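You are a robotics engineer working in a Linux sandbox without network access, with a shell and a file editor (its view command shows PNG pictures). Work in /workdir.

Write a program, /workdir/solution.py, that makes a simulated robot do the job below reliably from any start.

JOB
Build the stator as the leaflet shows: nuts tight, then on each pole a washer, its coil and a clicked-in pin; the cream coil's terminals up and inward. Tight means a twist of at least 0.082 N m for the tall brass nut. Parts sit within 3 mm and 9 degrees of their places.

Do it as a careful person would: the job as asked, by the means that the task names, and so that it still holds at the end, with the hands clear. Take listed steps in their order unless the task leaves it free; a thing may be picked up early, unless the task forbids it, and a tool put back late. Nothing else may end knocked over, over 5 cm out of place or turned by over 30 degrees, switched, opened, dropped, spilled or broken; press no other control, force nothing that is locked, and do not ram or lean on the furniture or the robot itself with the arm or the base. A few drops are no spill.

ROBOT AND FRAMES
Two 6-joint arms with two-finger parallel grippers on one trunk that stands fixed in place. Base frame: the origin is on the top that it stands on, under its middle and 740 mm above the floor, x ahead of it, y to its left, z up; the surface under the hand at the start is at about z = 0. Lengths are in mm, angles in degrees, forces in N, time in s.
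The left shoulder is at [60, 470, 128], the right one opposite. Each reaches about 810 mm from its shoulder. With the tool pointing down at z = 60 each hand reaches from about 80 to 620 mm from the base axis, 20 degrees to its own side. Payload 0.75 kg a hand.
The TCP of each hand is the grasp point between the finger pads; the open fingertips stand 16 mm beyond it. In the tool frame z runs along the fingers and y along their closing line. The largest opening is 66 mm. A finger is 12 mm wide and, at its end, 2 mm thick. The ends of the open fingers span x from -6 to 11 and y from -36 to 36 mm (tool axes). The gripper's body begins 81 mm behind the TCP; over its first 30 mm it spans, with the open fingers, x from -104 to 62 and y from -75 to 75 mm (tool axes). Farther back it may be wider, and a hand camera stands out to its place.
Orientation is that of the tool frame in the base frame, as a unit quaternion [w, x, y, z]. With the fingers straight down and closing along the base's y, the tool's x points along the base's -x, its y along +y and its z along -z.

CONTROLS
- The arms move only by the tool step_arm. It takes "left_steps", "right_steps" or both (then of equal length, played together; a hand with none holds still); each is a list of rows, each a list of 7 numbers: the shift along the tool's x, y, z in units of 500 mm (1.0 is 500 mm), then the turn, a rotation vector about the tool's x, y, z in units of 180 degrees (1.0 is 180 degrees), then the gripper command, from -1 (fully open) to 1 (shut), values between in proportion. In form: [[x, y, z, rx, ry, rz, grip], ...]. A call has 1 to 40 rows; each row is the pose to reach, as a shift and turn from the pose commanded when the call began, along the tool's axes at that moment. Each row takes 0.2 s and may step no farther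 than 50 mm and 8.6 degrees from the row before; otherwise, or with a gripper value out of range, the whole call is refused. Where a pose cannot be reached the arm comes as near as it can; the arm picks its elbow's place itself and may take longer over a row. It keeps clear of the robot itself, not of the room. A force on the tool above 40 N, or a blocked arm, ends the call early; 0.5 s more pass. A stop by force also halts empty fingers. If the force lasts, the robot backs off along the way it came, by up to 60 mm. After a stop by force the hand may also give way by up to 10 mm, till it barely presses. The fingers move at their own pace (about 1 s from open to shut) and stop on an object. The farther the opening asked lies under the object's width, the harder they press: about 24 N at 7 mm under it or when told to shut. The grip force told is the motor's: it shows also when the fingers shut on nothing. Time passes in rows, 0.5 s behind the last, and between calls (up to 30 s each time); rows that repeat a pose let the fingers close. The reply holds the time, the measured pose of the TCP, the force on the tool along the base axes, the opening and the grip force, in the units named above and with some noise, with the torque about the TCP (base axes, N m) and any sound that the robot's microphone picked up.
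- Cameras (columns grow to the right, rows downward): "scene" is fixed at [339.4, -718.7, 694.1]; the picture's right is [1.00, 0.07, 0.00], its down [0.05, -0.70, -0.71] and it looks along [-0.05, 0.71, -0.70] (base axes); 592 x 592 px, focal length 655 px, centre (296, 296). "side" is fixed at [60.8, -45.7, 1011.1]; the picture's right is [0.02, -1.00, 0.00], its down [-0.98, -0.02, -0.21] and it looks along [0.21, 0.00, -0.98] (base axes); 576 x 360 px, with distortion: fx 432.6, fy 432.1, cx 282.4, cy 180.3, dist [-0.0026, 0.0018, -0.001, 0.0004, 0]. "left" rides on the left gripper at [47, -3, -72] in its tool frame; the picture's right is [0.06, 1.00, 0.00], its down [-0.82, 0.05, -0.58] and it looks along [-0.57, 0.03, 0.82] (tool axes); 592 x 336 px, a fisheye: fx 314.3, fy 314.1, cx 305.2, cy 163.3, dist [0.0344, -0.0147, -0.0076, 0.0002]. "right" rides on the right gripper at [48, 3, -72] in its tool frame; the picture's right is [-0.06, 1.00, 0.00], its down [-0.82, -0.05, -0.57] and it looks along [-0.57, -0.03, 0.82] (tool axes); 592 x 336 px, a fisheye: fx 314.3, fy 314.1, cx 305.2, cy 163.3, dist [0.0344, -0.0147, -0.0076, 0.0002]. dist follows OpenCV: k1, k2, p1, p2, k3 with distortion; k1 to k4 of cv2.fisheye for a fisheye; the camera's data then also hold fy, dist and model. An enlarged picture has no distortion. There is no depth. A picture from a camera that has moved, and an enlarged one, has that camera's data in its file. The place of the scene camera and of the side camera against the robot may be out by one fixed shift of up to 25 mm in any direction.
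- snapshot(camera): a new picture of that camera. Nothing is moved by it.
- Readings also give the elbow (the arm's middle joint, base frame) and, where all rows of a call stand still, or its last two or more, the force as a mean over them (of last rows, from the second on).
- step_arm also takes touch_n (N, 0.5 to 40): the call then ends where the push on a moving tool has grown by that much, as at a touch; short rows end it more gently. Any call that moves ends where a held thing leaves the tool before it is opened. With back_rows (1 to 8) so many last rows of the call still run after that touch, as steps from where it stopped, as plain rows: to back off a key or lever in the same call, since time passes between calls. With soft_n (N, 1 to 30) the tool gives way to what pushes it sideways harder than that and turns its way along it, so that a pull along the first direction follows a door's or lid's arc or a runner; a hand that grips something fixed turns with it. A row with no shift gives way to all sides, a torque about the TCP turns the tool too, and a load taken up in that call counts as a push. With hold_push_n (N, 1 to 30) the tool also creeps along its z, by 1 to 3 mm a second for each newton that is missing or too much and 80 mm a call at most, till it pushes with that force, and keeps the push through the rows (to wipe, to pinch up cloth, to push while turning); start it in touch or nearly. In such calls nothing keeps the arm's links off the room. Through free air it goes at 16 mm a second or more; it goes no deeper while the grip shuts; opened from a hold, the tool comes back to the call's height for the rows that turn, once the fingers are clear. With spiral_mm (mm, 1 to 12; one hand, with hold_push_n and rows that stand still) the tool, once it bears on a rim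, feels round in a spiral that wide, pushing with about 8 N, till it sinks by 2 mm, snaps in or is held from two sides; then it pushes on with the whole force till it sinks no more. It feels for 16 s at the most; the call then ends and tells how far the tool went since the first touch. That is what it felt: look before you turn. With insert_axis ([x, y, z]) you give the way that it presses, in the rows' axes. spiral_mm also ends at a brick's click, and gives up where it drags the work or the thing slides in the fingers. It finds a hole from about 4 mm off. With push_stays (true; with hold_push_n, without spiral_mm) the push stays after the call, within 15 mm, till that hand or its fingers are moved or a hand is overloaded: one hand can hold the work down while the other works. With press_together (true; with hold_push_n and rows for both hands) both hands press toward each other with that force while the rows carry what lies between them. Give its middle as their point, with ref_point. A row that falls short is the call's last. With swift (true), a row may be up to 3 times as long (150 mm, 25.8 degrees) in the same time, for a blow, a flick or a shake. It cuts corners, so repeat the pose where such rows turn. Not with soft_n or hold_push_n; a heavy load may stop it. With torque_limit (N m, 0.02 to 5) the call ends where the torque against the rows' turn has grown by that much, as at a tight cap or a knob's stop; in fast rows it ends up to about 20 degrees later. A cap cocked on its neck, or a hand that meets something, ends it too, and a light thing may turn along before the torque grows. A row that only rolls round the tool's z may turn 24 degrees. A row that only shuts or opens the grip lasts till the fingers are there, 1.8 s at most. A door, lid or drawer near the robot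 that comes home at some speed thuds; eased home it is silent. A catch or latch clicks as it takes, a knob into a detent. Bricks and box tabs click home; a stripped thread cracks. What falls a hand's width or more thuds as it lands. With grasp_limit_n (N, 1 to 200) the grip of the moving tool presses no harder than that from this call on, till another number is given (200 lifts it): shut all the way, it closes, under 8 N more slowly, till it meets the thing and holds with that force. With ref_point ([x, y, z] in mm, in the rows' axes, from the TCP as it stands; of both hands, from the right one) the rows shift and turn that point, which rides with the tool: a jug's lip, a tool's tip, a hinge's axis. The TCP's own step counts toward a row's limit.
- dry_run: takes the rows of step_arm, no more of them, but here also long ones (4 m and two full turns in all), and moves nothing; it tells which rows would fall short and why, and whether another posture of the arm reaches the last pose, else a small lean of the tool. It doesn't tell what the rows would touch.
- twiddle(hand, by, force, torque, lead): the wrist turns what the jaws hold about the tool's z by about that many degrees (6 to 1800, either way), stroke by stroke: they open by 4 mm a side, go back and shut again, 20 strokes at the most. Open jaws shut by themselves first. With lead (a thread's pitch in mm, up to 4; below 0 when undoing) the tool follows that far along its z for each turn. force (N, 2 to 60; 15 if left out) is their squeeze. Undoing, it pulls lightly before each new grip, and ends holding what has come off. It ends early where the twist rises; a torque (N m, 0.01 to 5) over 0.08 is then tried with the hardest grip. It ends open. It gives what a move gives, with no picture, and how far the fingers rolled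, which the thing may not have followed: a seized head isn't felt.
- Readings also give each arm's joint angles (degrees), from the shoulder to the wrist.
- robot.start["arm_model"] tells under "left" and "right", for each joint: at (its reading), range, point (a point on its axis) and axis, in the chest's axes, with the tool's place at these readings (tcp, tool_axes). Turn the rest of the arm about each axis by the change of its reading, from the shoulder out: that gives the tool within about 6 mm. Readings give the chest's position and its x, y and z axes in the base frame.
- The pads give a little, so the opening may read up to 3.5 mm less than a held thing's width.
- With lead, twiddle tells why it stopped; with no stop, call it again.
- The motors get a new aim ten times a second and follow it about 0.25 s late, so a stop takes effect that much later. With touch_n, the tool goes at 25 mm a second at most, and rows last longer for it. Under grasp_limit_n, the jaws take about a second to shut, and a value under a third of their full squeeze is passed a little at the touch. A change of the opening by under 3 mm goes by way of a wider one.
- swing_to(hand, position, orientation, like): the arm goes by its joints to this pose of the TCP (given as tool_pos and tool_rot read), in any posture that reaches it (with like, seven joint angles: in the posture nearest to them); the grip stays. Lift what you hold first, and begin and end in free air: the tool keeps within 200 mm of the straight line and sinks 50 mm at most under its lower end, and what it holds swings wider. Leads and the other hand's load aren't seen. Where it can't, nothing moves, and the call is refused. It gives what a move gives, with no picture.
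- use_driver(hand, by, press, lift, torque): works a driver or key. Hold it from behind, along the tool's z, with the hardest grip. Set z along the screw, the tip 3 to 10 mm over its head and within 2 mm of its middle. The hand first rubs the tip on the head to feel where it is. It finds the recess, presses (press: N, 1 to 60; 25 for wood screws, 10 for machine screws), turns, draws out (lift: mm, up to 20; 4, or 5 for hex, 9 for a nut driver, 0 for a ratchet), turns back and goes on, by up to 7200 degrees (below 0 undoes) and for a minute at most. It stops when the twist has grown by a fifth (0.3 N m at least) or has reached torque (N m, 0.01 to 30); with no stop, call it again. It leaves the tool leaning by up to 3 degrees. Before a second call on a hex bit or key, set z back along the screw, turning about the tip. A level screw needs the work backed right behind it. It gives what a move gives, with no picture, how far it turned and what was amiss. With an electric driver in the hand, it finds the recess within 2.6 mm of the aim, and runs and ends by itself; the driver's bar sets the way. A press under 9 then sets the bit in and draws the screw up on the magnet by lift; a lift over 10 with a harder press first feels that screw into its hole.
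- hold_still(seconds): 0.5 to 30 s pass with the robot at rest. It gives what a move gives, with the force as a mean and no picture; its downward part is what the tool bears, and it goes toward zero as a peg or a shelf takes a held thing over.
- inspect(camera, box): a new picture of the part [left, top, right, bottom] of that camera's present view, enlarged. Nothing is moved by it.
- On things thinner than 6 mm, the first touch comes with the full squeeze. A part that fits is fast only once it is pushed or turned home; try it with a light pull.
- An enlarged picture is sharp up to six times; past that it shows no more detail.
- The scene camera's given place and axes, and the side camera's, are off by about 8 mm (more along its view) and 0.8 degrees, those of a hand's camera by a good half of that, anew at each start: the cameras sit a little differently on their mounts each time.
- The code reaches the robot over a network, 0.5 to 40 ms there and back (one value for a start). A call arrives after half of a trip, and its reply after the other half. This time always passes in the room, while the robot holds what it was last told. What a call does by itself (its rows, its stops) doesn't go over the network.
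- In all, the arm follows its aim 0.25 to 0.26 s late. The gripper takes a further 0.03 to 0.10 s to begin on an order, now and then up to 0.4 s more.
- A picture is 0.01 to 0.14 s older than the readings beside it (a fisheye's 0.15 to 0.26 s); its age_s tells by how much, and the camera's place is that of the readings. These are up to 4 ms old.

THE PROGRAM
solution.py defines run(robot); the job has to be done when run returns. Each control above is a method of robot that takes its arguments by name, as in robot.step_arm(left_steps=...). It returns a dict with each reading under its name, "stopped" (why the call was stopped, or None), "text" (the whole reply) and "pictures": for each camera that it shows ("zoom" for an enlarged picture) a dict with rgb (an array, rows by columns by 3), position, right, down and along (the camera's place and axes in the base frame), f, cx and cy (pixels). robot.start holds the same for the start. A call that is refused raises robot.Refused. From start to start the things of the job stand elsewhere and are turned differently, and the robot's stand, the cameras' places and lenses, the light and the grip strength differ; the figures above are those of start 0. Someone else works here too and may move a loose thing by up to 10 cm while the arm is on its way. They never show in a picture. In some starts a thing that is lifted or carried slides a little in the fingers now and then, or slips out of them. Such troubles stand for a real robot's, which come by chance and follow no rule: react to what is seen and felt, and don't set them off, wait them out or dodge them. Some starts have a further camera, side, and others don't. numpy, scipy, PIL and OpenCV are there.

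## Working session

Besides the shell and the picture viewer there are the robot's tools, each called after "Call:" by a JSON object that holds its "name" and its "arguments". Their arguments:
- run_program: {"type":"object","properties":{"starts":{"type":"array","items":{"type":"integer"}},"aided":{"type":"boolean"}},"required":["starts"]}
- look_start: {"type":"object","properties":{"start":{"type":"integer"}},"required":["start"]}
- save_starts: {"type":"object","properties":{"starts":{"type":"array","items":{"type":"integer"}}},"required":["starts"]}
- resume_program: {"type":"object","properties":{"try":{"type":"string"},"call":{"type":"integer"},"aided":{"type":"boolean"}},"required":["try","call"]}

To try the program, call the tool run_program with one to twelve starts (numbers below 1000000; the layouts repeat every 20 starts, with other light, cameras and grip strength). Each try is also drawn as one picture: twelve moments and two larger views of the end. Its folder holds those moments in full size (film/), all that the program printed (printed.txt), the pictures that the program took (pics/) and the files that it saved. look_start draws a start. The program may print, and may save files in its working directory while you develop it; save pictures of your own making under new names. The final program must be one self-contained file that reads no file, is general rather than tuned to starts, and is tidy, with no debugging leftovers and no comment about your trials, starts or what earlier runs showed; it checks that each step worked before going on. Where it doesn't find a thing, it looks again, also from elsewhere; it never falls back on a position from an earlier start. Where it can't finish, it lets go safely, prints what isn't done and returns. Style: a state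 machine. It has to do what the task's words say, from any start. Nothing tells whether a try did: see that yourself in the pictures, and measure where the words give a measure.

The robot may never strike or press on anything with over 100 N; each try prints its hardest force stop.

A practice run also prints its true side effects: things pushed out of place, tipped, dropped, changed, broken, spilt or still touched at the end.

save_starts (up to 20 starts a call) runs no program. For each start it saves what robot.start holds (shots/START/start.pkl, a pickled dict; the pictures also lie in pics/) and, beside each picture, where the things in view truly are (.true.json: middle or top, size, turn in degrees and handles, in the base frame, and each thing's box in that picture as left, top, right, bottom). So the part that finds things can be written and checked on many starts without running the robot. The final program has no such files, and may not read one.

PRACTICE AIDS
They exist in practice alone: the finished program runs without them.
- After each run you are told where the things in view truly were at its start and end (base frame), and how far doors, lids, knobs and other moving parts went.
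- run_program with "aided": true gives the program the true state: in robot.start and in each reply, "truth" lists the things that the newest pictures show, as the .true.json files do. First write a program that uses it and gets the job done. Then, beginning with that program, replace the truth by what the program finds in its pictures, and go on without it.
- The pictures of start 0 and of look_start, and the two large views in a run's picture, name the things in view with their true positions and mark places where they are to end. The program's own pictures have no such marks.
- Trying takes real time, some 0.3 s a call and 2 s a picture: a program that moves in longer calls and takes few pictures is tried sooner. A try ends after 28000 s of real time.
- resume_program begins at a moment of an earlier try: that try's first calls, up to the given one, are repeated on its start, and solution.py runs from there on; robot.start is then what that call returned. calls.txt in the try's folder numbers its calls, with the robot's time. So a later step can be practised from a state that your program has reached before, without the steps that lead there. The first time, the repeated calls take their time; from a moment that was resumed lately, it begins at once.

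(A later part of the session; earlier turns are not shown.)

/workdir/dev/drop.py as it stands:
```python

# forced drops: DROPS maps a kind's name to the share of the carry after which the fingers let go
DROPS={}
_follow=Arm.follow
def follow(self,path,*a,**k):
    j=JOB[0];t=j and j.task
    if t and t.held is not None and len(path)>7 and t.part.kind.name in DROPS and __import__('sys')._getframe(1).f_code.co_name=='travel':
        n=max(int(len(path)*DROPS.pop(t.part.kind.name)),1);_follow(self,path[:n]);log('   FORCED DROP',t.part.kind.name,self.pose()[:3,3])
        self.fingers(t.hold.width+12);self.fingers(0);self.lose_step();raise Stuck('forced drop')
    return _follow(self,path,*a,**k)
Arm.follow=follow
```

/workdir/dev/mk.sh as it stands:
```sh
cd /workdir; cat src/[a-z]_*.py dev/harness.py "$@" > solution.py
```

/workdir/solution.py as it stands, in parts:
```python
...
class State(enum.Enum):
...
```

```bash
cd /workdir; python dev/sum.py 041; for s in 41 44 49 59; do echo == $s; grep -B3 -A7 "held thing" runs/041_start$s/log.txt | grep -v settle | cut -c1-170 | grep -v "^--" | head -24; done
```

```text
41  cor#57Ls![T]+Ls+R nut#126R+R+R nut#272L+R+R+R was#475R+R was#515R+R was#554R+R was#592R+R+L was#645R+R+R cre#690L[T][S#702]+L cop#730L cop#758R! gre#798Ls+R gre#843Ls+R pin#894Rf+R pin#946R pin#982R pin#1010Lf pin#1043R!?b!f pic#1100Rf END #1140 t1876 rss288  cpu175
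43  cor#53Ls+Rm nut#113R+R+R+R nut#289L+R+R+R was#471R+R was#509R+R was#547R+R was#587Rm+R was#635R+R+R+R cre#692R cop#717L cop#750R gre#780R gre#807R pin#838R pin#867Rf pin#896Lf pin#928R pin#965Rs+R!f+R pic#1021R END #1051 t1762 rss284  cpu187
44  cor#58Ls+R[T][S#91]+R nut#121R+R+R nut#271R+R+R was#421R+R was#461R+R was#501R+R was#543R+R+L[S#601] was#606R+R cre#648L cop#674R cop#701L gre#729R gre#764R pin#795R pin#825Lf pin#854L pin#884R pin#914Rs+R!f pic#959Rf END #993 t1680 rss288  cpu194
46  cor#54L nut#80L+L+L nut#230Rfm+R+R was#391R+R was#430R+R was#467R+R was#504R+L was#545R+L cre#590L cop#619L cop#647R gre#677L gre#705L+R pin#749R pin#782R pin#810R pin#844L[T]+L pin#882Rs+R?b pic#913R END #941 t1589 rss279  cpu189
47  cor#58Ls+R nut#105R+R+R nut#262R+R+R was#414R+R was#451R+R was#486R+R was#526R+R+R was#575R+R+R cre#619R+R cop#648R cop#673R gre#702R gre#732R?b pin#761R pin#787R pin#819R pin#845R pin#874R?b pic#905Rf END #939 t1584 rss289  cpu188
49  cor#55L nut#83L+L+L nut#237R?e[S#240]+Rf+L+L was#408R+L was#456L+L was#493L+L was#536L+L was#578L+L+L cre#626L cop#652R cop#690L gre#722L gre#746L[T][S#760]+Ls+L pin#807R pin#839R pin#876L pin#906Rf+L pin#970Rs+R+R?e[S#990]+Rs+L pic#1046L END #1087 t1855 rss280  cpu205
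50  cor#60L nut#94R+L+L nut#258Rfmm+R+R was#425R+R was#469R+R was#509R+L was#552R+L was#595R+L cre#638L cop#665L cop#699R?e[S#702]+R gre#747L gre#778R pin#807R pin#835Ls+L pin#891Ls+L pin#918Rs pin#921Rf pin#950Rs+R pic#988R END #1017 t1763 rss300  cpu233
51  cor#53L nut#81R+R+R nut#242R+R+R was#394R+R was#435R+R was#474R+R was#511R+R+L was#559R+L+R+L+R cre#645R cop#671L cop#704R gre#741R gre#769L pin#799R pin#831R?e[S#833] pin#835R! pin#873R pin#902R pin#928R pic#954R END #984 t1668 rss280  cpu175
53  cor#56L nut#90R+R+R+R nut#278R+L+L was#445R+R was#498R+L was#542R+R was#584R+L was#630R+L cre#669L cop#695L cop#723R gre#757L?e[S#760]+L gre#789L pin#820Lf pin#849R pin#880L pin#917R pin#960Ls+L pic#993R! END #1040 t1718 rss290  cpu191
57  cor#53Ls+R nut#105R+R+R nut#255L+R+R was#417R+R was#454R+R was#490R+R was#530R+R was#569R+R cre#610L+L cop#640L cop#669R! gre#715R gre#744Ls+R pin#798R pin#824R pin#860R pin#890L pin#928R?bf pic#961R END #994 t1635 rss282  cpu157
58 [S#54][S#56] cor#67L nut#93L+L+L nut#255L+R+R was#402R+R was#443R+R was#484R+R was#527R+L was#571R+L cre#614L cop#645L cop#673L gre#702Lm gre#738R pin#763R pin#793L pin#825L pin#857R pin#881R pic#912Rf END #943 t1533 rss293  cpu163
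59  cor#55Ls+Rm nut#107R+R+R+R+R nut#314R+R+R+R+R was#508R+R was#545R+R was#584R+R was#622R+R was#668R+R cre#712R cop#737R[T][S#748]+R cop#784L gre#812R gre#837Ls+R[T][S#865]+Rs+R pin#912Rf pin#935R pin#970R pin#998R pin#1026Rs+Rf pic#1058R?bf END #1089 t1792 rss290  cpu199
== 41
#699 t1100 cpu115 LIFT 
     #700 stopped in row 9 (left hand): the held thing left the tool; the commanded pose is now the measured one ['stopped in row 9 (left hand): the held thing left the t
   TROUBLE Stuck('the left arm was stopped: stopped in row 9 (left hand): the held thing left the tool; the commanded pose is now the measured one')
#700 t1102 cpu115 RECOVER cream coil left (229,109) seat180 lean16 try1 miss0
#702 t1106 cpu115 SEARCH 
   discover cream coil [705] (205,100,14|1.0) 
#705 t1109 cpu116 PLAN 
#705 t1109 cpu116 FETCH cream coil left (205,100) seat180 lean15 try2 miss0
   examine v707 q0.80 n359/2 [-0.69  0.03 -0.36 -0.55  0.87 -0.04] z 13.9
#707 t1113 cpu117 GRIP 
== 44
#88 t212 cpu63 LIFT 
   load v90 q0.91 n700/2 [-0.13 -0.2  -0.26  0.13  0.21  0.24] w 60.6
#90 t215 cpu63 BRING core right (149,45) seat0 lean15 try2 miss0
     #91 stopped in row 16 (right hand): the held thing left the tool; the commanded pose is now the measured one ['stopped in row 16 (right hand): the held thing left th
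   TROUBLE Stuck('the right arm was stopped: stopped in row 16 (right hand): the held thing left the tool; the commanded pose is now the measured one')
#91 t219 cpu63 RECOVER core right (149,45) seat0 lean15 try2 miss0
#91 t219 cpu63 SEARCH 
   discover core [94] (255,24,35|1.0) 
#94 t223 cpu65 PLAN 
#94 t223 cpu65 FETCH core right (255,24) seat0 lean26 try3 miss0
   examine v96 q0.93 n700/5 [ 0.14  0.44  0.56 -0.57 -0.01 -0.03] z 35.2
#96 t228 cpu66 GRIP 
== 49
#757 t1234 cpu122 LIFT 
     #758 stopped in row 9 (left hand): the held thing left the tool; the commanded pose is now the measured one ['stopped in row 9 (left hand): the held thing left the t
   TROUBLE Stuck('the left arm was stopped: stopped in row 9 (left hand): the held thing left the tool; the commanded pose is now the measured one')
#758 t1236 cpu122 RECOVER green coil left (338,206) seat-36 lean7 try1 miss0
#760 t1240 cpu122 SEARCH 
   discover green coil [763] (355,230,9|0.0) 
#763 t1244 cpu122 PLAN 
#763 t1244 cpu126 FETCH green coil left (355,230) seat-36 lean44 try2 miss0 stage(150,191)
   examine v765 q0.89 n287/1 [ 0.27  0.22  0.54 -0.81 -0.01 -0.22] z 9.2
#765 t1251 cpu127 GRIP 
== 59
#745 t1147 cpu114 LIFT 
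     #746 stopped in row 8 (right hand): the held thing left the tool; the commanded pose is now the measured one ['stopped in row 8 (right hand): the held thing left the
   TROUBLE Stuck('the right arm was stopped: stopped in row 8 (right hand): the held thing left the tool; the commanded pose is now the measured one')
#746 t1149 cpu114 RECOVER copper coil right (170,-12) seat-108 lean8 try1 miss0
#748 t1153 cpu114 SEARCH 
   discover copper coil [751] (169,-11,15|1.0) 
#751 t1156 cpu114 PLAN 
#751 t1156 cpu115 FETCH copper coil right (169,-11) seat-108 lean6 try2 miss0
   examine v754 q0.98 n423/1 [ 0.19 -0.32 -1.34  0.95  0.93  0.02] z 13.3
#754 t1164 cpu116 GRIP 
#862 t1363 cpu134 LIFT 
     #863 stopped in row 9 (right hand): the held thing left the tool; the commanded pose is now the measured one ['stopped in row 9 (right hand): the held thing left the
   TROUBLE Stuck('the right arm was stopped: stopped in row 9 (right hand): the held thing left the tool; the commanded pose is now the measured one')
#863 t1365 cpu134 RECOVER green coil right (131,-68) seat36 lean8 try2 miss0
#865 t1369 cpu134 SEARCH 
   discover green coil [868]  MISSING
   discover green coil [870] (150,-55,9|0.0) 
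#870 t1375 cpu135 PLAN 
#870 t1375 cpu139 FETCH green coil right (150,-55) seat36 lean37 try3 miss0 stage(110,-108)
   examine v872 q0.83 n315/1 [ 1.62  0.32  0.38 -0.31  1.47 -0.88] z 7.0
```

```bash
cd /workdir; for p in "41 697 701" "49 755 759" "59 743 747" "59 860 864" "44 87 92"; do set -- $p; echo "== $1"; awk -v a=$2 -v b=$3 '$1>=a && $1<=b' runs/041_start$1/trace.txt | cut -c1-150; done; echo; for d in runs/0[34]*_start*; do n=$(grep -c "held thing left" $d/log.txt 2>/dev/null); if [ "$n" != "0" ] && [ -n "$n" ]; then echo $d $(grep -A1 "TROUBLE.*held thing" $d/log.txt | grep -o "row [0-9]*\|RECOVER [a-z]* [a-z]*" | tr '\n' ' '); fi; done; for d in runs/0[012]*_start*; do n=$(grep -c "held thing left" $d/log.txt 2>/dev/null); if [ "$n" != "0" ] && [ -n "$n" ]; then echo $d $(grep -A1 "TROUBLE.*held thing" $d/log.txt | grep -o "row [0-9]*\|RECOVER [a-z]* [a-z]*" | tr '\n' ' '); fi; done
```

```text
== 41
697 1097.8 step_arm l 4 [228.3 112.6  26.6] F [ 1.5 -1.5 -0.8] M 0.01 w 47.2 g 0.1 J6 113.7  
698 1098.5 step_arm l 1 [228.3 112.5  26.6] F [ 0.  -0.3  0.8] M 0.0 w 47.2 g 0.1 J6 113.7  
699 1099.7 step_arm l 2 [228.6 113.   26.6] F [ 0.6 -1.   0.6] M 0.0 w 36.7 g 23.1 J6 113.4  
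700 1102.0 step_arm l 9 [228.1 114.6  60. ] F [-0.5 -1.5  0.7] M 0.03 w 0.0 g 17.6 J6 111.9  ['stopped in row 9 (left hand): the held thing left the t
701 1103.6 step_arm l 2 [228.  114.6  60. ] F [0.3 0.7 0.1] M -0.04 w 42.1 g 0.0 J6 111.9  
== 49
755 1231.5 step_arm l 1 [337.8 209.8  27. ] F [ 2.2 -0.9 -0.1] M 0.01 w 46.9 g 0.1 J6 120.7  
756 1232.8 step_arm l 4 [337.7 209.5  28. ] F [ 0.6 -0.9 -0.9] M 0.04 w 46.9 g 0.1 J6 120.5  
757 1234.0 step_arm l 2 [337.6 209.4  28.1] F [ 1.4 -0.2 -0.2] M 0.02 w 36.4 g 33.1 J6 120.3  
758 1236.5 step_arm l 9 [338.7 210.6  62.7] F [ 0.4 -0.6  0.6] M 0.0 w 0.0 g 23.2 J6 118.9  ['stopped in row 9 (left hand): the held thing left the to
759 1238.1 step_arm l 2 [338.2 210.4  62.6] F [-0.5 -0.6 -0.7] M -0.05 w 42.2 g 0.1 J6 118.8  
== 59
743 1145.3 step_arm r 4 [170.8 -16.6  25.9] F [-0.3  0.6 -0.4] M -0.02 w 46.5 g 0.1 J6 118.8  
744 1146.3 step_arm r 1 [170.8 -16.4  26.2] F [-0.3 -0.1 -0.1] M 0.01 w 46.5 g 0.1 J6 118.8  
745 1147.4 step_arm r 2 [170.8 -16.5  26.4] F [-0.3 -0.3  0.5] M 0.0 w 36.4 g 21.0 J6 118.8  
746 1149.4 step_arm r 9 [171.1 -14.9  59.3] F [0.1 3.7 0.8] M 0.03 w 0.0 g 15.4 J6 118.0  ['stopped in row 8 (right hand): the held thing left the too
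747 1150.9 step_arm r 2 [171.1 -14.9  59.2] F [-0.3  0.  -0.3] M 0.01 w 42.0 g 0.1 J6 118.0  
== 59
860 1361.1 step_arm r 4 [131.2 -76.6  24.5] F [0.1 2.8 0.2] M 0.0 w 46.5 g 0.1 J6 -143.2  
861 1361.8 step_arm r 1 [131.2 -76.7  24.5] F [-0.1  0.8 -0.3] M -0.02 w 46.5 g 0.0 J6 -143.2  
862 1363.0 step_arm r 2 [131.2 -76.6  24.6] F [ 0.3 -0.2  0.4] M 0.01 w 36.4 g 21.3 J6 -143.2  
863 1365.2 step_arm r 9 [130.7 -77.7  60.1] F [ 0.  -0.4  0.2] M 0.03 w 0.0 g 16.1 J6 -142.9  ['stopped in row 9 (right hand): the held thing left the
864 1366.8 step_arm r 2 [130.7 -77.6  60.1] F [ 0.3 -1.8  0.5] M -0.01 w 41.5 g 0.1 J6 -142.9  
== 44
87 210.7 step_arm r 1 [140.9  33.   24.5] F [ 0.2 -0.3 -0.9] M -0.01 w 66.0 g 0.1 J6 8.2  
88 212.4 step_arm r 2 [141.2  33.1  24.6] F [-1.3 -0.7  0.5] M -0.02 w 60.7 g 32.0 J6 8.1  
89 214.8 step_arm r 9 [140.4  34.4  58.7] F [ 0.2  1.8 -6.9] M 0.0 w 60.6 g 32.3 J6 7.8  
91 219.0 step_arm r 18 [320.9 -51.5 131.3] F [-0.1 -0.7 -0.8] M 0.0 w 0.0 g 25.7 J6 27.8  ['stopped in row 16 (right hand): the held thing left the to
92 219.8 swing_to r 0 [320.3 -51.5 131.3] F [0.4 0.7 0.3] M 0.0 w 0.0 g 26.1 J6 27.5  

runs/032_start25 row 14 RECOVER copper coil
runs/032_start31 row 10 RECOVER copper coil
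runs/041_start41 row 9 RECOVER cream coil
runs/041_start44 row 16 RECOVER core right
runs/041_start49 row 9 RECOVER green coil
runs/041_start59 row 8 RECOVER copper coil row 9 RECOVER green coil
runs/026_start8
```

```bash
cd /workdir; cp solution.py dev/sol_041.py; cat > dev/opt.py <<'EOF'
_s=int(os.getcwd().split('start')[-1].split('_')[0]) if 'start' in os.getcwd() else 0
_r=np.random.default_rng(_s)
DROPS.update({k:_r.uniform(0.5,1.0) for k,p in (('core',0.5),('cream coil',0.7),('copper coil',1),('green coil',1)) if _r.random()<p})
UNTIL=lambda job,state: state is State.PLAN and all(s.done for s in job.steps[5])
EOF
sh dev/mk.sh dev/drop.py dev/opt.py; python -c "import solution; print(solution.DROPS)"
```

```text
{'cream coil': 0.5204867619680973, 'copper coil': 0.9066351196001362, 'green coil': 0.8033178878835899}
```

Call:
{"name": "run_program", "arguments": {"starts": [20,22,23,26,27,28,32,34,35,36]}}

```text
start 20: the program ran to its end; ended at 1451 s after 863 calls; force stops 0; side effects: none; picture: runs/042_start20/film.png
truly, at the start (base frame, mm): five-pole core middle [424.0, 154.0, 6.0], turned -114.0 degrees; red pole washer middle [288.0, -194.0, 19.0], turned -86.0 degrees; cream source coil middle [180.0, -41.0, 18.0], turned -53.0 degrees; red pole washer middle [290.0, -226.0, 19.0], turned -86.0 degrees; copper lighting coil middle [218.0, 130.0, 15.0], turned 35.0 degrees; red pole washer middle [292.0, -258.0, 19.0], turned -86.0 degrees; green charging coil middle [245.0, 286.0, 15.0], turned 74.0 degrees; red pole washer middle [295.0, -290.0, 19.0], turned -86.0 degrees; green charging coil middle [463.0, 28.0, 15.0], turned 13.0 degrees; red pole washer middle [297.0, -322.0, 19.0], turned -86.0 degrees; copper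 lighting coil middle [211.0, 29.0, 15.0], turned -79.0 degrees; black pickup middle [78.0, -301.0, 14.0], turned 126.0 degrees; tall brass nut middle [462.0, -31.0, 6.0], turned 74.0 degrees; tall brass nut middle [395.0, -393.0, 6.0], turned 136.0 degrees; yellow locking pin middle [259.0, -71.0, 11.0], turned -61.0 degrees; yellow locking pin middle [272.0, 55.0, 11.0], turned 102.0 degrees
truly, at the end (base frame, mm): five-pole core middle [344.0, -50.0, 48.0], turned -90.0 degrees; red pole washer middle [338.0, -23.0, 47.0], turned -72.0 degrees; cream source coil middle [310.0, -50.0, 51.0], turned -179.0 degrees; red pole washer middle [371.0, -33.0, 47.0], turned -145.0 degrees; copper lighting coil middle [335.0, -13.0, 47.0], turned -72.0 degrees; red pole washer middle [319.0, -50.0, 47.0], turned -180.0 degrees; green charging coil middle [380.0, -27.0, 47.0], turned 35.0 degrees; red pole washer middle [371.0, -67.0, 47.0], turned -36.0 degrees; green charging coil middle [380.0, -73.0, 47.0], turned -35.0 degrees; red pole washer middle [339.0, -78.0, 47.0], turned -108.0 degrees; copper lighting coil middle [336.0, -87.0, 47.0], turned -108.0 degrees; black pickup middle [78.0, -301.0, 14.0], turned 126.0 degrees; tall brass nut middle [355.0, -30.0, 60.0], turned -95.0 degrees; tall brass nut middle [355.0, -71.0, 60.0], turned 74.0 degrees; yellow locking pin middle [259.0, -71.0, 11.0], turned -61.0 degrees; yellow locking pin middle [272.0, 55.0, 11.0], turned 102.0 degrees
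#66 forced drop; search core; #626 forced drop; search cream; #691 forced drop; search copper; search copper; #779 forced drop; search green
Not done: pin, pin, pin, pin, pin, pickup ().

start 22: the program ran to its end; ended at 1577 s after 925 calls; force stops 0; side effects: none; picture: runs/042_start22/film.png
truly, at the start (base frame, mm): five-pole core middle [379.0, 125.0, 6.0], turned -96.0 degrees; red pole washer middle [230.0, -245.0, 19.0], turned -104.0 degrees; cream source coil middle [400.0, -99.0, 18.0], turned -7.0 degrees; red pole washer middle [222.0, -276.0, 19.0], turned -104.0 degrees; copper lighting coil middle [382.0, 273.0, 15.0], turned 167.0 degrees; red pole washer middle [215.0, -307.0, 19.0], turned -104.0 degrees; green charging coil middle [226.0, 83.0, 15.0], turned -13.0 degrees; red pole washer middle [207.0, -338.0, 19.0], turned -104.0 degrees; green charging coil middle [186.0, 18.0, 15.0], turned 91.0 degrees; red pole washer middle [199.0, -370.0, 19.0], turned -104.0 degrees; copper lighting coil middle [266.0, 150.0, 15.0], turned -91.0 degrees; black pickup middle [160.0, -174.0, 14.0], turned -72.0 degrees; tall brass nut middle [435.0, -214.0, 6.0], turned 124.0 degrees; tall brass nut middle [317.0, -414.0, 6.0], turned -93.0 degrees; yellow locking pin middle [94.0, -236.0, 11.0], turned -107.0 degrees; yellow locking pin middle [193.0, -88.0, 11.0], turned -163.0 degrees
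truly, at the end (base frame, mm): five-pole core middle [294.0, -50.0, 48.0], turned -91.0 degrees; red pole washer middle [288.0, -22.0, 47.0], turned 107.0 degrees; cream source coil middle [260.0, -49.0, 51.0], turned 179.0 degrees; red pole washer middle [321.0, -67.0, 47.0], turned -36.0 degrees; copper lighting coil middle [285.0, -87.0, 47.0], turned -109.0 degrees; red pole washer middle [322.0, -33.0, 47.0], turned -144.0 degrees; green charging coil middle [330.0, -73.0, 47.0], turned -36.0 degrees; red pole washer middle [288.0, -77.0, 47.0], turned 71.0 degrees; green charging coil middle [331.0, -27.0, 47.0], turned 36.0 degrees; red pole washer middle [269.0, -49.0, 47.0], turned -1.0 degrees; copper lighting coil middle [285.0, -12.0, 47.0], turned -73.0 degrees; black pickup middle [160.0, -174.0, 14.0], turned -72.0 degrees; tall brass nut middle [305.0, -71.0, 60.0], turned 122.0 degrees; tall brass nut middle [305.0, -30.0, 60.0], turned 86.0 degrees; yellow locking pin middle [94.0, -236.0, 11.0], turned -107.0 degrees; yellow locking pin middle [148.0, -143.0, 6.0], turned -53.0 degrees
#68 forced drop; search core; search core; #622 forced drop; search cream; #739 forced drop; search copper; #846 forced drop; search green
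Not done: pin, pin, pin, pin, pin, pickup ().

start 23: the program ran to its end; ended at 1053 s after 644 calls; force stops 0; side effects: none; picture: runs/042_start23/film.png
truly, at the start (base frame, mm): five-pole core middle [289.0, 210.0, 6.0], turned -125.0 degrees; red pole washer middle [289.0, -191.0, 19.0], turned -98.0 degrees; cream source coil middle [218.0, -13.0, 18.0], turned -4.0 degrees; red pole washer middle [285.0, -222.0, 19.0], turned -98.0 degrees; copper lighting coil middle [242.0, 68.0, 15.0], turned 43.0 degrees; red pole washer middle [281.0, -254.0, 19.0], turned -98.0 degrees; green charging coil middle [164.0, -168.0, 15.0], turned -85.0 degrees; red pole washer middle [276.0, -286.0, 19.0], turned -98.0 degrees; green charging coil middle [340.0, 87.0, 15.0], turned -70.0 degrees; red pole washer middle [272.0, -318.0, 19.0], turned -98.0 degrees; copper lighting coil middle [81.0, 47.0, 15.0], turned -154.0 degrees; black pickup middle [594.0, -317.0, 14.0], turned -54.0 degrees; tall brass nut middle [258.0, -143.0, 6.0], turned 80.0 degrees; tall brass nut middle [403.0, 60.0, 6.0], turned -35.0 degrees; yellow locking pin middle [554.0, -217.0, 11.0], turned 79.0 degrees; yellow locking pin middle [470.0, -383.0, 11.0], turned -21.0 degrees
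truly, at the end (base frame, mm): five-pole core middle [344.0, -50.0, 48.0], turned -90.0 degrees; red pole washer middle [371.0, -68.0, 47.0], turned -36.0 degrees; cream source coil middle [246.0, -75.0, 11.0], turned -92.0 degrees; red pole washer middle [319.0, -49.0, 47.0], turned 0.0 degrees; copper lighting coil middle [242.0, 68.0, 15.0], turned 43.0 degrees; red pole washer middle [338.0, -78.0, 47.0], turned -107.0 degrees; green charging coil middle [164.0, -168.0, 15.0], turned -85.0 degrees; red pole washer middle [339.0, -21.0, 47.0], turned 108.0 degrees; green charging coil middle [340.0, 87.0, 15.0], turned -70.0 degrees; red pole washer middle [372.0, -32.0, 47.0], turned 36.0 degrees; copper lighting coil middle [81.0, 47.0, 15.0], turned -154.0 degrees; black pickup middle [594.0, -317.0, 14.0], turned -54.0 degrees; tall brass nut middle [355.0, -70.0, 60.0], turned 65.0 degrees; tall brass nut middle [355.0, -30.0, 60.0], turned 163.0 degrees; yellow locking pin middle [554.0, -217.0, 11.0], turned 79.0 degrees; yellow locking pin middle [470.0, -383.0, 11.0], turned -21.0 degrees
#620 forced drop; search cream; search cream; search cream; search cream; search cream
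Not done: cream coil, copper coil, copper coil, green coil, green coil, pin, pin, pin, pin, pin, pickup (no grip reaches the cream coil).

start 26: the program ran to its end; ended at 1595 s after 888 calls; force stops 0; side effects: none; picture: runs/042_start26/film.png
truly, at the start (base frame, mm): five-pole core middle [306.0, 221.0, 6.0], turned -9.0 degrees; red pole washer middle [225.0, -122.0, 19.0], turned -82.0 degrees; cream source coil middle [116.0, 161.0, 18.0], turned -147.0 degrees; red pole washer middle [230.0, -154.0, 19.0], turned -82.0 degrees; copper lighting coil middle [195.0, 53.0, 15.0], turned -153.0 degrees; red pole washer middle [234.0, -186.0, 19.0], turned -82.0 degrees; green charging coil middle [139.0, 277.0, 15.0], turned 88.0 degrees; red pole washer middle [239.0, -217.0, 19.0], turned -82.0 degrees; green charging coil middle [352.0, 338.0, 15.0], turned 24.0 degrees; red pole washer middle [243.0, -249.0, 19.0], turned -82.0 degrees; copper lighting coil middle [272.0, 338.0, 15.0], turned -143.0 degrees; black pickup middle [394.0, -343.0, 14.0], turned -97.0 degrees; tall brass nut middle [418.0, -188.0, 6.0], turned 50.0 degrees; tall brass nut middle [298.0, 128.0, 6.0], turned -73.0 degrees; yellow locking pin middle [64.0, 54.0, 11.0], turned -77.0 degrees; yellow locking pin middle [108.0, -274.0, 11.0], turned -97.0 degrees
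truly, at the end (base frame, mm): five-pole core middle [295.0, 0.0, 48.0], turned -91.0 degrees; red pole washer middle [321.0, -19.0, 47.0], turned -38.0 degrees; cream source coil middle [118.0, -28.0, 18.0], turned -100.0 degrees; red pole washer middle [290.0, 29.0, 47.0], turned 106.0 degrees; copper lighting coil middle [195.0, 53.0, 15.0], turned -153.0 degrees; red pole washer middle [289.0, -28.0, 47.0], turned -109.0 degrees; green charging coil middle [139.0, 277.0, 15.0], turned 88.0 degrees; red pole washer middle [322.0, 17.0, 47.0], turned 35.0 degrees; green charging coil middle [352.0, 338.0, 15.0], turned 24.0 degrees; red pole washer middle [268.0, 1.0, 47.0], turned 179.0 degrees; copper lighting coil middle [272.0, 338.0, 15.0], turned -143.0 degrees; black pickup middle [394.0, -343.0, 14.0], turned -97.0 degrees; tall brass nut middle [305.0, -21.0, 60.0], turned 20.0 degrees; tall brass nut middle [305.0, 20.0, 60.0], turned 150.0 degrees; yellow locking pin middle [64.0, 54.0, 11.0], turned -77.0 degrees; yellow locking pin middle [108.0, -274.0, 11.0], turned -97.0 degrees
#68 forced drop; search core; search core; #678 forced drop; search cream; search cream; search cream; search cream; search cream; search cream; search cream; search cream
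Not done: cream coil, copper coil, copper coil, green coil, green coil, pin, pin, pin, pin, pin, pickup (the cream coil did not go home).

start 27: the program ran to its end; ended at 1369 s after 850 calls; force stops 0; side effects: none; picture: runs/042_start27/film.png
truly, at the start (base frame, mm): five-pole core middle [366.0, 69.0, 6.0], turned 121.0 degrees; red pole washer middle [198.0, -235.0, 19.0], turned -76.0 degrees; cream source coil middle [394.0, -168.0, 18.0], turned -18.0 degrees; red pole washer middle [206.0, -266.0, 19.0], turned -76.0 degrees; copper lighting coil middle [97.0, -19.0, 15.0], turned -141.0 degrees; red pole washer middle [213.0, -297.0, 19.0], turned -76.0 degrees; green charging coil middle [191.0, 41.0, 15.0], turned 13.0 degrees; red pole washer middle [221.0, -328.0, 19.0], turned -76.0 degrees; green charging coil middle [372.0, -239.0, 15.0], turned -42.0 degrees; red pole washer middle [229.0, -359.0, 19.0], turned -76.0 degrees; copper lighting coil middle [207.0, -42.0, 15.0], turned 171.0 degrees; black pickup middle [389.0, -446.0, 14.0], turned 145.0 degrees; tall brass nut middle [139.0, -134.0, 6.0], turned -164.0 degrees; tall brass nut middle [434.0, -131.0, 6.0], turned 66.0 degrees; yellow locking pin middle [138.0, -4.0, 11.0], turned -4.0 degrees; yellow locking pin middle [337.0, -416.0, 11.0], turned 36.0 degrees
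truly, at the end (base frame, mm): five-pole core middle [294.0, -101.0, 48.0], turned -89.0 degrees; red pole washer middle [322.0, -117.0, 47.0], turned -36.0 degrees; cream source coil middle [260.0, -101.0, 51.0], turned -179.0 degrees; red pole washer middle [269.0, -100.0, 47.0], turned -179.0 degrees; copper lighting coil middle [286.0, -138.0, 47.0], turned 73.0 degrees; red pole washer middle [289.0, -128.0, 47.0], turned -107.0 degrees; green charging coil middle [329.0, -124.0, 47.0], turned -36.0 degrees; red pole washer middle [322.0, -83.0, 47.0], turned -144.0 degrees; green charging coil middle [330.0, -77.0, 47.0], turned -144.0 degrees; red pole washer middle [288.0, -73.0, 47.0], turned -72.0 degrees; copper lighting coil middle [286.0, -63.0, 47.0], turned -72.0 degrees; black pickup middle [389.0, -446.0, 14.0], turned 145.0 degrees; tall brass nut middle [305.0, -80.0, 60.0], turned 103.0 degrees; tall brass nut middle [305.0, -121.0, 60.0], turned -162.0 degrees; yellow locking pin middle [138.0, -4.0, 11.0], turned -4.0 degrees; yellow locking pin middle [337.0, -416.0, 11.0], turned 36.0 degrees
search washer; #72 the left arm was stopped: stopped in row 8 (left hand): the held thing; search core; #663 forced drop; search cream; #722 forced drop; search copper; #788 forced drop; search green
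Not done: pin, pin, pin, pin, pin, pickup ().

start 28: the program ran to its end; ended at 1285 s after 793 calls; force stops 0; side effects: none; picture: runs/042_start28/film.png
truly, at the start (base frame, mm): five-pole core middle [215.0, 137.0, 6.0], turned 62.0 degrees; red pole washer middle [277.0, -325.0, 19.0], turned -77.0 degrees; cream source coil middle [464.0, -47.0, 18.0], turned 5.0 degrees; red pole washer middle [284.0, -357.0, 19.0], turned -77.0 degrees; copper lighting coil middle [186.0, -89.0, 15.0], turned -130.0 degrees; red pole washer middle [291.0, -388.0, 19.0], turned -77.0 degrees; green charging coil middle [486.0, -105.0, 15.0], turned 18.0 degrees; red pole washer middle [299.0, -419.0, 19.0], turned -77.0 degrees; green charging coil middle [431.0, -288.0, 15.0], turned -170.0 degrees; red pole washer middle [306.0, -450.0, 19.0], turned -77.0 degrees; copper lighting coil middle [250.0, 7.0, 15.0], turned 46.0 degrees; black pickup middle [173.0, -162.0, 14.0], turned 42.0 degrees; tall brass nut middle [415.0, -382.0, 6.0], turned -158.0 degrees; tall brass nut middle [486.0, -152.0, 6.0], turned -71.0 degrees; yellow locking pin middle [490.0, -388.0, 11.0], turned 49.0 degrees; yellow locking pin middle [250.0, -249.0, 11.0], turned -7.0 degrees
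truly, at the end (base frame, mm): five-pole core middle [345.0, -150.0, 48.0], turned -90.0 degrees; red pole washer middle [372.0, -168.0, 47.0], turned -36.0 degrees; cream source coil middle [310.0, -150.0, 51.0], turned -179.0 degrees; red pole washer middle [338.0, -122.0, 47.0], turned 108.0 degrees; copper lighting coil middle [337.0, -187.0, 47.0], turned -108.0 degrees; red pole washer middle [372.0, -133.0, 47.0], turned -144.0 degrees; green charging coil middle [379.0, -126.0, 47.0], turned -144.0 degrees; red pole washer middle [319.0, -149.0, 47.0], turned 0.0 degrees; green charging coil middle [380.0, -173.0, 47.0], turned -36.0 degrees; red pole washer middle [340.0, -178.0, 47.0], turned -108.0 degrees; copper lighting coil middle [335.0, -113.0, 47.0], turned -72.0 degrees; black pickup middle [173.0, -162.0, 14.0], turned 42.0 degrees; tall brass nut middle [355.0, -130.0, 60.0], turned 29.0 degrees; tall brass nut middle [355.0, -170.0, 60.0], turned 144.0 degrees; yellow locking pin middle [490.0, -388.0, 11.0], turned 49.0 degrees; yellow locking pin middle [250.0, -249.0, 11.0], turned -7.0 degrees
#633 forced drop; search copper; search copper; #724 forced drop; search green
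Not done: pin, pin, pin, pin, pin, pickup ().

start 32: the program ran to its end; ended at 1670 s after 914 calls; force stops 0; side effects: none; picture: runs/042_start32/film.png
truly, at the start (base frame, mm): five-pole core middle [431.0, 292.0, 6.0], turned -167.0 degrees; red pole washer middle [192.0, -144.0, 19.0], turned -92.0 degrees; cream source coil middle [431.0, 184.0, 18.0], turned 49.0 degrees; red pole washer middle [190.0, -176.0, 19.0], turned -92.0 degrees; copper lighting coil middle [134.0, 60.0, 15.0], turned -58.0 degrees; red pole washer middle [189.0, -208.0, 19.0], turned -92.0 degrees; green charging coil middle [261.0, 133.0, 15.0], turned -78.0 degrees; red pole washer middle [188.0, -240.0, 19.0], turned -92.0 degrees; green charging coil middle [248.0, 230.0, 15.0], turned 63.0 degrees; red pole washer middle [186.0, -272.0, 19.0], turned -92.0 degrees; copper lighting coil middle [236.0, 46.0, 15.0], turned -127.0 degrees; black pickup middle [443.0, -137.0, 14.0], turned 149.0 degrees; tall brass nut middle [274.0, -148.0, 6.0], turned 35.0 degrees; tall brass nut middle [559.0, -245.0, 6.0], turned -75.0 degrees; yellow locking pin middle [273.0, -316.0, 11.0], turned 76.0 degrees; yellow locking pin middle [446.0, 64.0, 11.0], turned -60.0 degrees
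truly, at the end (base frame, mm): five-pole core middle [345.0, 0.0, 48.0], turned -90.0 degrees; red pole washer middle [339.0, -28.0, 47.0], turned -108.0 degrees; cream source coil middle [330.0, 114.0, 15.0], turned 42.0 degrees; red pole washer middle [319.0, -1.0, 47.0], turned -179.0 degrees; copper lighting coil middle [134.0, 60.0, 15.0], turned -58.0 degrees; red pole washer middle [371.0, -18.0, 47.0], turned -36.0 degrees; green charging coil middle [255.0, 143.0, 15.0], turned -59.0 degrees; red pole washer middle [338.0, 28.0, 47.0], turned -72.0 degrees; green charging coil middle [248.0, 230.0, 15.0], turned 63.0 degrees; red pole washer middle [373.0, 17.0, 47.0], turned -146.0 degrees; copper lighting coil middle [236.0, 46.0, 15.0], turned -127.0 degrees; black pickup middle [443.0, -137.0, 14.0], turned 149.0 degrees; tall brass nut middle [355.0, -21.0, 60.0], turned 1.0 degrees; tall brass nut middle [355.0, 20.0, 60.0], turned -137.0 degrees; yellow locking pin middle [273.0, -316.0, 11.0], turned 76.0 degrees; yellow locking pin middle [446.0, 64.0, 11.0], turned -60.0 degrees
; search core; search washer; #655 forced drop; search cream; search cream; search cream; search cream; search cream; search cream; search cream; search cream; search cream; search cream; search cream
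Not done: cream coil, copper coil, copper coil, green coil, green coil, pin, pin, pin, pin, pin, pickup (a cream coil was not found).

start 34: the program ran to its end; ended at 1486 s after 906 calls; force stops 0; side effects: none; picture: runs/042_start34/film.png
truly, at the start (base frame, mm): five-pole core middle [300.0, 172.0, 6.0], turned -4.0 degrees; red pole washer middle [246.0, -211.0, 19.0], turned -87.0 degrees; cream source coil middle [170.0, -18.0, 18.0], turned 100.0 degrees; red pole washer middle [248.0, -243.0, 19.0], turned -87.0 degrees; copper lighting coil middle [408.0, -8.0, 15.0], turned -141.0 degrees; red pole washer middle [250.0, -275.0, 19.0], turned -87.0 degrees; green charging coil middle [186.0, 55.0, 15.0], turned 95.0 degrees; red pole washer middle [252.0, -307.0, 19.0], turned -87.0 degrees; green charging coil middle [45.0, 180.0, 15.0], turned -39.0 degrees; red pole washer middle [253.0, -339.0, 19.0], turned -87.0 degrees; copper lighting coil middle [428.0, -82.0, 15.0], turned 80.0 degrees; black pickup middle [166.0, -194.0, 14.0], turned 25.0 degrees; tall brass nut middle [444.0, 108.0, 6.0], turned 179.0 degrees; tall brass nut middle [440.0, -183.0, 6.0], turned -63.0 degrees; yellow locking pin middle [433.0, -151.0, 11.0], turned 9.0 degrees; yellow locking pin middle [242.0, 63.0, 11.0], turned 44.0 degrees
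truly, at the end (base frame, mm): five-pole core middle [295.0, -100.0, 48.0], turned -91.0 degrees; red pole washer middle [270.0, -98.0, 47.0], turned 179.0 degrees; cream source coil middle [261.0, -98.0, 51.0], turned 179.0 degrees; red pole washer middle [321.0, -117.0, 47.0], turned 143.0 degrees; copper lighting coil middle [286.0, -137.0, 47.0], turned 71.0 degrees; red pole washer middle [322.0, -83.0, 47.0], turned 35.0 degrees; green charging coil middle [329.0, -124.0, 47.0], turned -37.0 degrees; red pole washer middle [290.0, -127.0, 47.0], turned -109.0 degrees; green charging coil middle [330.0, -78.0, 47.0], turned 35.0 degrees; red pole washer middle [290.0, -72.0, 47.0], turned 107.0 degrees; copper lighting coil middle [286.0, -63.0, 47.0], turned 106.0 degrees; black pickup middle [166.0, -194.0, 14.0], turned 25.0 degrees; tall brass nut middle [305.0, -80.0, 60.0], turned 26.0 degrees; tall brass nut middle [305.0, -120.0, 60.0], turned -44.0 degrees; yellow locking pin middle [433.0, -151.0, 11.0], turned 9.0 degrees; yellow locking pin middle [242.0, 63.0, 11.0], turned 44.0 degrees
#72 forced drop; search core; #632 forced drop; search cream; #674 forced drop; search copper; #791 forced drop; search green
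Not done: pin, pin, pin, pin, pin, pickup ().

start 35: the program ran to its end; ended at 1333 s after 803 calls; force stops 0; side effects: none; picture: runs/042_start35/film.png
truly, at the start (base frame, mm): five-pole core middle [398.0, 273.0, 6.0], turned 171.0 degrees; red pole washer middle [241.0, -149.0, 19.0], turned -95.0 degrees; cream source coil middle [67.0, -120.0, 18.0], turned -142.0 degrees; red pole washer middle [238.0, -181.0, 19.0], turned -95.0 degrees; copper lighting coil middle [151.0, -2.0, 15.0], turned -62.0 degrees; red pole washer middle [235.0, -213.0, 19.0], turned -95.0 degrees; green charging coil middle [137.0, -83.0, 15.0], turned 153.0 degrees; red pole washer middle [232.0, -245.0, 19.0], turned -95.0 degrees; green charging coil middle [162.0, 241.0, 15.0], turned 2.0 degrees; red pole washer middle [229.0, -277.0, 19.0], turned -95.0 degrees; copper lighting coil middle [258.0, 310.0, 15.0], turned 81.0 degrees; black pickup middle [223.0, -91.0, 14.0], turned -172.0 degrees; tall brass nut middle [164.0, -210.0, 6.0], turned -144.0 degrees; tall brass nut middle [488.0, -355.0, 6.0], turned -106.0 degrees; yellow locking pin middle [377.0, 121.0, 11.0], turned -44.0 degrees; yellow locking pin middle [217.0, 103.0, 11.0], turned -163.0 degrees
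truly, at the end (base frame, mm): five-pole core middle [295.0, 0.0, 48.0], turned -91.0 degrees; red pole washer middle [290.0, -28.0, 47.0], turned -109.0 degrees; cream source coil middle [260.0, 1.0, 51.0], turned 179.0 degrees; red pole washer middle [269.0, -1.0, 47.0], turned 179.0 degrees; copper lighting coil middle [286.0, -38.0, 47.0], turned -109.0 degrees; red pole washer middle [289.0, 27.0, 47.0], turned -73.0 degrees; green charging coil middle [330.0, -24.0, 47.0], turned -37.0 degrees; red pole washer middle [321.0, -18.0, 47.0], turned -37.0 degrees; green charging coil middle [330.0, 22.0, 47.0], turned 35.0 degrees; red pole washer middle [322.0, 16.0, 47.0], turned -145.0 degrees; copper lighting coil middle [287.0, 37.0, 47.0], turned -73.0 degrees; black pickup middle [223.0, -91.0, 14.0], turned -172.0 degrees; tall brass nut middle [305.0, -21.0, 60.0], turned -102.0 degrees; tall brass nut middle [305.0, 20.0, 60.0], turned 161.0 degrees; yellow locking pin middle [266.0, 98.0, 6.0], turned -147.0 degrees; yellow locking pin middle [217.0, 103.0, 11.0], turned -163.0 degrees
#65 forced drop; search core; #661 forced drop; search copper; #737 forced drop; search green
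Not done: pin, pin, pin, pin, pin, pickup ().

start 36: the program ran to its end; ended at 1558 s after 960 calls; force stops 0; side effects: none; picture: runs/042_start36/film.png
truly, at the start (base frame, mm): five-pole core middle [410.0, 202.0, 6.0], turned 107.0 degrees; red pole washer middle [231.0, -265.0, 19.0], turned -103.0 degrees; cream source coil middle [156.0, 198.0, 18.0], turned 40.0 degrees; red pole washer middle [224.0, -296.0, 19.0], turned -103.0 degrees; copper lighting coil middle [420.0, -49.0, 15.0], turned 83.0 degrees; red pole washer middle [217.0, -327.0, 19.0], turned -103.0 degrees; green charging coil middle [121.0, -104.0, 15.0], turned -19.0 degrees; red pole washer middle [209.0, -359.0, 19.0], turned -103.0 degrees; green charging coil middle [431.0, -138.0, 15.0], turned 84.0 degrees; red pole washer middle [202.0, -390.0, 19.0], turned -103.0 degrees; copper lighting coil middle [268.0, 63.0, 15.0], turned 51.0 degrees; black pickup middle [407.0, -246.0, 14.0], turned 137.0 degrees; tall brass nut middle [185.0, -36.0, 6.0], turned -110.0 degrees; tall brass nut middle [399.0, -99.0, 6.0], turned -143.0 degrees; yellow locking pin middle [426.0, 37.0, 11.0], turned -54.0 degrees; yellow locking pin middle [345.0, -209.0, 11.0], turned 121.0 degrees
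truly, at the end (base frame, mm): five-pole core middle [294.0, -100.0, 48.0], turned -90.0 degrees; red pole washer middle [289.0, -72.0, 47.0], turned 108.0 degrees; cream source coil middle [260.0, -99.0, 51.0], turned -180.0 degrees; red pole washer middle [322.0, -116.0, 47.0], turned 144.0 degrees; copper lighting coil middle [286.0, -138.0, 47.0], turned -108.0 degrees; red pole washer middle [289.0, -128.0, 47.0], turned -108.0 degrees; green charging coil middle [345.0, -225.0, 15.0], turned 130.0 degrees; red pole washer middle [322.0, -82.0, 47.0], turned 36.0 degrees; green charging coil middle [329.0, -123.0, 47.0], turned 144.0 degrees; red pole washer middle [269.0, -99.0, 47.0], turned 0.0 degrees; copper lighting coil middle [286.0, -62.0, 47.0], turned -72.0 degrees; black pickup middle [407.0, -246.0, 14.0], turned 137.0 degrees; tall brass nut middle [305.0, -121.0, 60.0], turned 13.0 degrees; tall brass nut middle [305.0, -80.0, 60.0], turned -40.0 degrees; yellow locking pin middle [426.0, 37.0, 11.0], turned -54.0 degrees; yellow locking pin middle [405.0, -228.0, 6.0], turned -138.0 degrees
#72 forced drop; search core; search copper; #852 forced drop; search copper; #921 forced drop; search green; search green; search green; search green; search green
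Not done: green coil, pin, pin, pin, pin, pin, pickup (no grip reaches the green coil).
```

```bash
cd /workdir; python dev/sum.py 042 | sed 's/nut#[^ ]* //g; s/was#[^ ]* //g'; for s in 23 36; do echo == $s; awk '/FORCED DROP/{n=NR} {l[NR]=$0} END{for(i=n;i<=NR;i++) print l[i]}' runs/042_start$s/log.txt | grep -v "settle\|MISSING\|PLAN\|SEARCH" | cut -c1-150 | head -14; done
```

```text
20  cor#52Ls[T][S#68]+Rm cre#615R[T][S#628]+Rs+R cop#676L[T][S#693] cop#696R cop#726L?e[S#729]+L gre#764R[T][S#779]+R gre#810Ls+R END #863 t1451 rss288  cpu151
22  cor#55L[T][S#68][S#71]+L cre#610R[T][S#622]+Rs?e+Rs+R cop#726L[T][S#741]+Lmmmm cop#804R gre#835L[T][S#846]+L gre#881Rs+R END #925 t1577 rss287  cpu202
23  cor#53Ls+R cre#610R[T][S#622][S#635][S#637][S#639][S#641] END #644 t1054 rss293 no grip reaches the cream coil cpu107
26  cor#56L[T][S#68][S#73]+L cre#662L[T][S#680]+R?e[S#686]+R?e[S#690]+Rs+Rs+Rs+Rs+Rs?e+Rs?e[S#737][S#812]+R?e[S#855][S#869]+R?e[S#875] END #888 t1595 rss284 the cream coil did not go home cpu249
27 [S#59] cor#62Ls[T][S#74]+Ls+R cre#651R[T][S#663]+R cop#710R[T][S#722] cop#725R cop#753R gre#778R[T][S#788] gre#793R gre#824R END #850 t1369 rss293  cpu141
28  cor#55Ls+R cre#591R cop#621R[ thud']][T][S#633]+R?e[S#638] cop#640R cop#670Rs+R gre#713R[T][S#724]+R gre#757R END #793 t1285 rss287  cpu131
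32  cor#60L[T][S#75]+Lm cre#641L[T][S#655]+L?e[S#660]+L?e[S#664]+R?e[S#697]+R?e[S#701]+R?e[S#714]+R?e[S#718]+R?e[S#726][S#797]+R?e[S#837]+R?e[S#847] END #914 t1670 rss292 a cream coil was not found cpu259
34  cor#55Ls[T][S#74]+R cre#620R[T][S#634]+R cop#663R[T][S#674] cop#707R cop#738Rs+R gre#779R[T][S#791] gre#806Ls+R gre#859Rs+R?b END #906 t1486 rss292  cpu155
35  cor#52L[T][S#65]+Lm cre#617R cop#647L[ thud']][T][S#661]+L cop#695R gre#725L[T][S#737] gre#748R gre#774L END #803 t1333 rss277  cpu129
36  cor#59Ls[T][S#74]+R cre#786Ls+R cop#837R?e[S#839]+R[T][S#852]+R cop#879L gre#906R[T][S#921]+R[S#951][S#953][S#955][S#957] END #960 t1558 rss291 no grip reaches the green coil cpu149
== 23
   FORCED DROP cream coil [243.63 -32.22  95.22]
   TROUBLE Stuck('forced drop')
#620 t998 cpu108 RECOVER cream coil right (219,-16) seat180 lean8 try1 miss0
   discover cream coil [635] (241,-78,9|0.0) 
   discover cream coil [637] (240,-77,9|-0.0) 
   discover cream coil [639] (241,-79,9|-0.0) 
   discover cream coil [641] (241,-78,9|-0.0) 
   discover cream coil [643] (240,-78,9|-0.0) 
END #644 t1054 rss293 no grip reaches the cream coil
== 36
   FORCED DROP green coil [ 314.45 -125.65  138.73]
   TROUBLE Stuck('forced drop')
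#921 t1477 cpu145 RECOVER green coil right (118,-106) seat-36 lean8 try1 miss0
   discover green coil [924] (342,-226,15|1.0) 
#924 t1480 cpu149 FETCH green coil right (428,-139) seat-36 lean8 try2 miss0
   examine v926 q0.94 n342/1 [-1.61  0.85  0.12  0.51  0.61 -0.02] z 14.5
#926 t1487 cpu150 GRIP 
#932 t1496 cpu150 LIFT 
#933 t1498 cpu150 BRING green coil right (429,-138) seat-36 lean8 try2 miss0
   load v935 q0.88 n267/2 [-0.68 -0.15  0.12 -0.44 -0.08  0.19] w 36.5
#935 t1502 cpu150 ENTER 
   load v937 q0.82 n266/2 [-0.03 -0.02  0.    0.27 -0.02  0.08] w 36.5
   base q0.86 n292/1 [ 0.35 -1.36  0.22 -0.22  0.17 -0.31]
   slide_on 28.0 -> 17.3 [17.29 -0.21  0.17 -0.02  0.01 -0.06] F [ 0.9  0.  -1. ]
```

```bash
cd /workdir; for s in 26 32; do echo == $s; awk '/FORCED DROP/{n=NR} {l[NR]=$0} END{for(i=n;i<=NR;i++) print l[i]}' runs/042_start$s/log.txt | grep -v "settle\|MISSING\|PLAN\|SEARCH\|GRIP\|LIFT" | cut -c1-150 | head -42; done
```

```text
== 26
   FORCED DROP cream coil [189.08  26.96  99.81]
   TROUBLE Stuck('forced drop')
#678 t1089 cpu122 RECOVER cream coil left (108,160) seat180 lean8 try1 miss0
   discover cream coil [683] (113,-31,14|1.0) 
#683 t1096 cpu123 FETCH cream coil right (113,-31) seat180 lean22 try2 miss0
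   examine v686 q0.23 n396/6 None None
   discover cream coil [688] (112,-30,14|1.0) 
#688 t1111 cpu126 FETCH cream coil right (112,-30) seat180 lean10 try3 miss0
   examine v690 q0.21 n382/6 None None
   discover cream coil [712] (214,-471,15|1.0) 
#712 t1170 cpu140 FETCH cream coil right (214,-471) seat180 lean8 try4 miss0 stage(110,-141)
   examine v714 q0.65 n346/12 [ -3.05  -2.13  -0.72  -2.5    1.65 179.77] z 14.0
#714 t1184 cpu145 FETCH cream coil right (216,-474) seat180 lean7 try5 miss0 stage(110,-141)
   examine v716 q0.61 n307/11 [-0.38 -1.88 -0.02  0.2   2.9   0.19] z 13.9
#722 t1201 cpu150 FETCH cream coil right (214,-474) seat180 lean21 try6 miss0 stage(110,-141)
   examine v724 q0.67 n339/12 [ 8.2  -0.8   0.22 -0.24 -1.78  0.74] z 13.9
#731 t1219 cpu155 FETCH cream coil right (214,-482) seat180 lean7 try7 miss0 stage(110,-141)
   examine v733 q0.67 n384/12 [   7.75    2.72    0.04    0.93    0.54 -179.61] z 14.0
#733 t1224 cpu160 FETCH cream coil right (217,-489) seat180 lean6 try8 miss0 stage(110,-141)
   examine v735 q0.58 n298/12 [   0.19    1.38    0.53    3.75    0.05 -179.93] z 14.5
#735 t1231 cpu165 FETCH cream coil right (216,-489) seat180 lean2 try9 miss0 stage(110,-141)
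   examine v737 q0.50 n374/9 None None
   discover cream coil [853] (230,-407,15|1.0) 
#853 t1503 cpu226 FETCH cream coil right (230,-407) seat180 lean5 try10 miss0
   examine v855 q0.34 n384/6 None None
   discover cream coil [869] (215,-396,9|-0.0) 
   discover cream coil [873] (232,-403,15|1.0) 
#873 t1553 cpu249 FETCH cream coil right (232,-403) seat180 lean1 try14 miss0
   examine v875 q0.35 n388/8 None None
   discover cream coil [887] (312,-423,10|-0.1) 
END #888 t1595 rss284 the cream coil did not go home
== 32
   FORCED DROP cream coil [327.16  41.06 126.15]
   TROUBLE Stuck('forced drop')
#655 t1074 cpu127 RECOVER cream coil left (432,183) seat180 lean8 try1 miss0
   discover cream coil [658] (334,117,15|1.0) 
#658 t1077 cpu131 FETCH cream coil left (334,117) seat180 lean5 try2 miss0
   examine v660 q0.46 n356/10 None None
   discover cream coil [662] (333,115,14|1.0) 
#662 t1089 cpu134 FETCH cream coil left (333,115) seat180 lean5 try3 miss0
   examine v664 q0.45 n380/10 None None
   discover cream coil [695] (347,-432,15|1.0) 
#695 t1158 cpu148 FETCH cream coil right (347,-432) seat180 lean4 try4 miss0
   examine v697 q0.28 n419/6 None None
   discover cream coil [699] (273,-472,15|1.0) 
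#699 t1168 cpu154 FETCH cream coil right (273,-472) seat180 lean2 try5 miss0
   examine v701 q0.27 n380/6 None None
   discover cream coil [711] (285,-402,15|1.0) 
#711 t1200 cpu166 FETCH cream coil right (285,-402) seat180 lean10 try6 miss0
   examine v714 q0.34 n365/7 None None
   discover cream coil [716] (274,-387,14|1.0) 
#716 t1215 cpu173 FETCH cream coil right (274,-387) seat180 lean8 try7 miss0
   examine v718 q0.28 n385/6 None None
   discover cream coil [724] (272,-472,14|1.0) 
#724 t1237 cpu183 FETCH cream coil right (272,-472) seat180 lean1 try8 miss0
   examine v726 q0.36 n439/7 None None
   discover cream coil [835] (285,-407,14|1.0) 
#835 t1494 cpu243 FETCH cream coil right (285,-407) seat180 lean6 try9 miss0
   examine v837 q0.31 n341/7 None None
   discover cream coil [845] (376,-431,14|1.0) 
#845 t1524 cpu259 FETCH cream coil right (376,-431) seat180 lean4 try10 miss0
   examine v847 q0.30 n243/7 None None
END #914 t1670 rss292 a cream coil was not found
```

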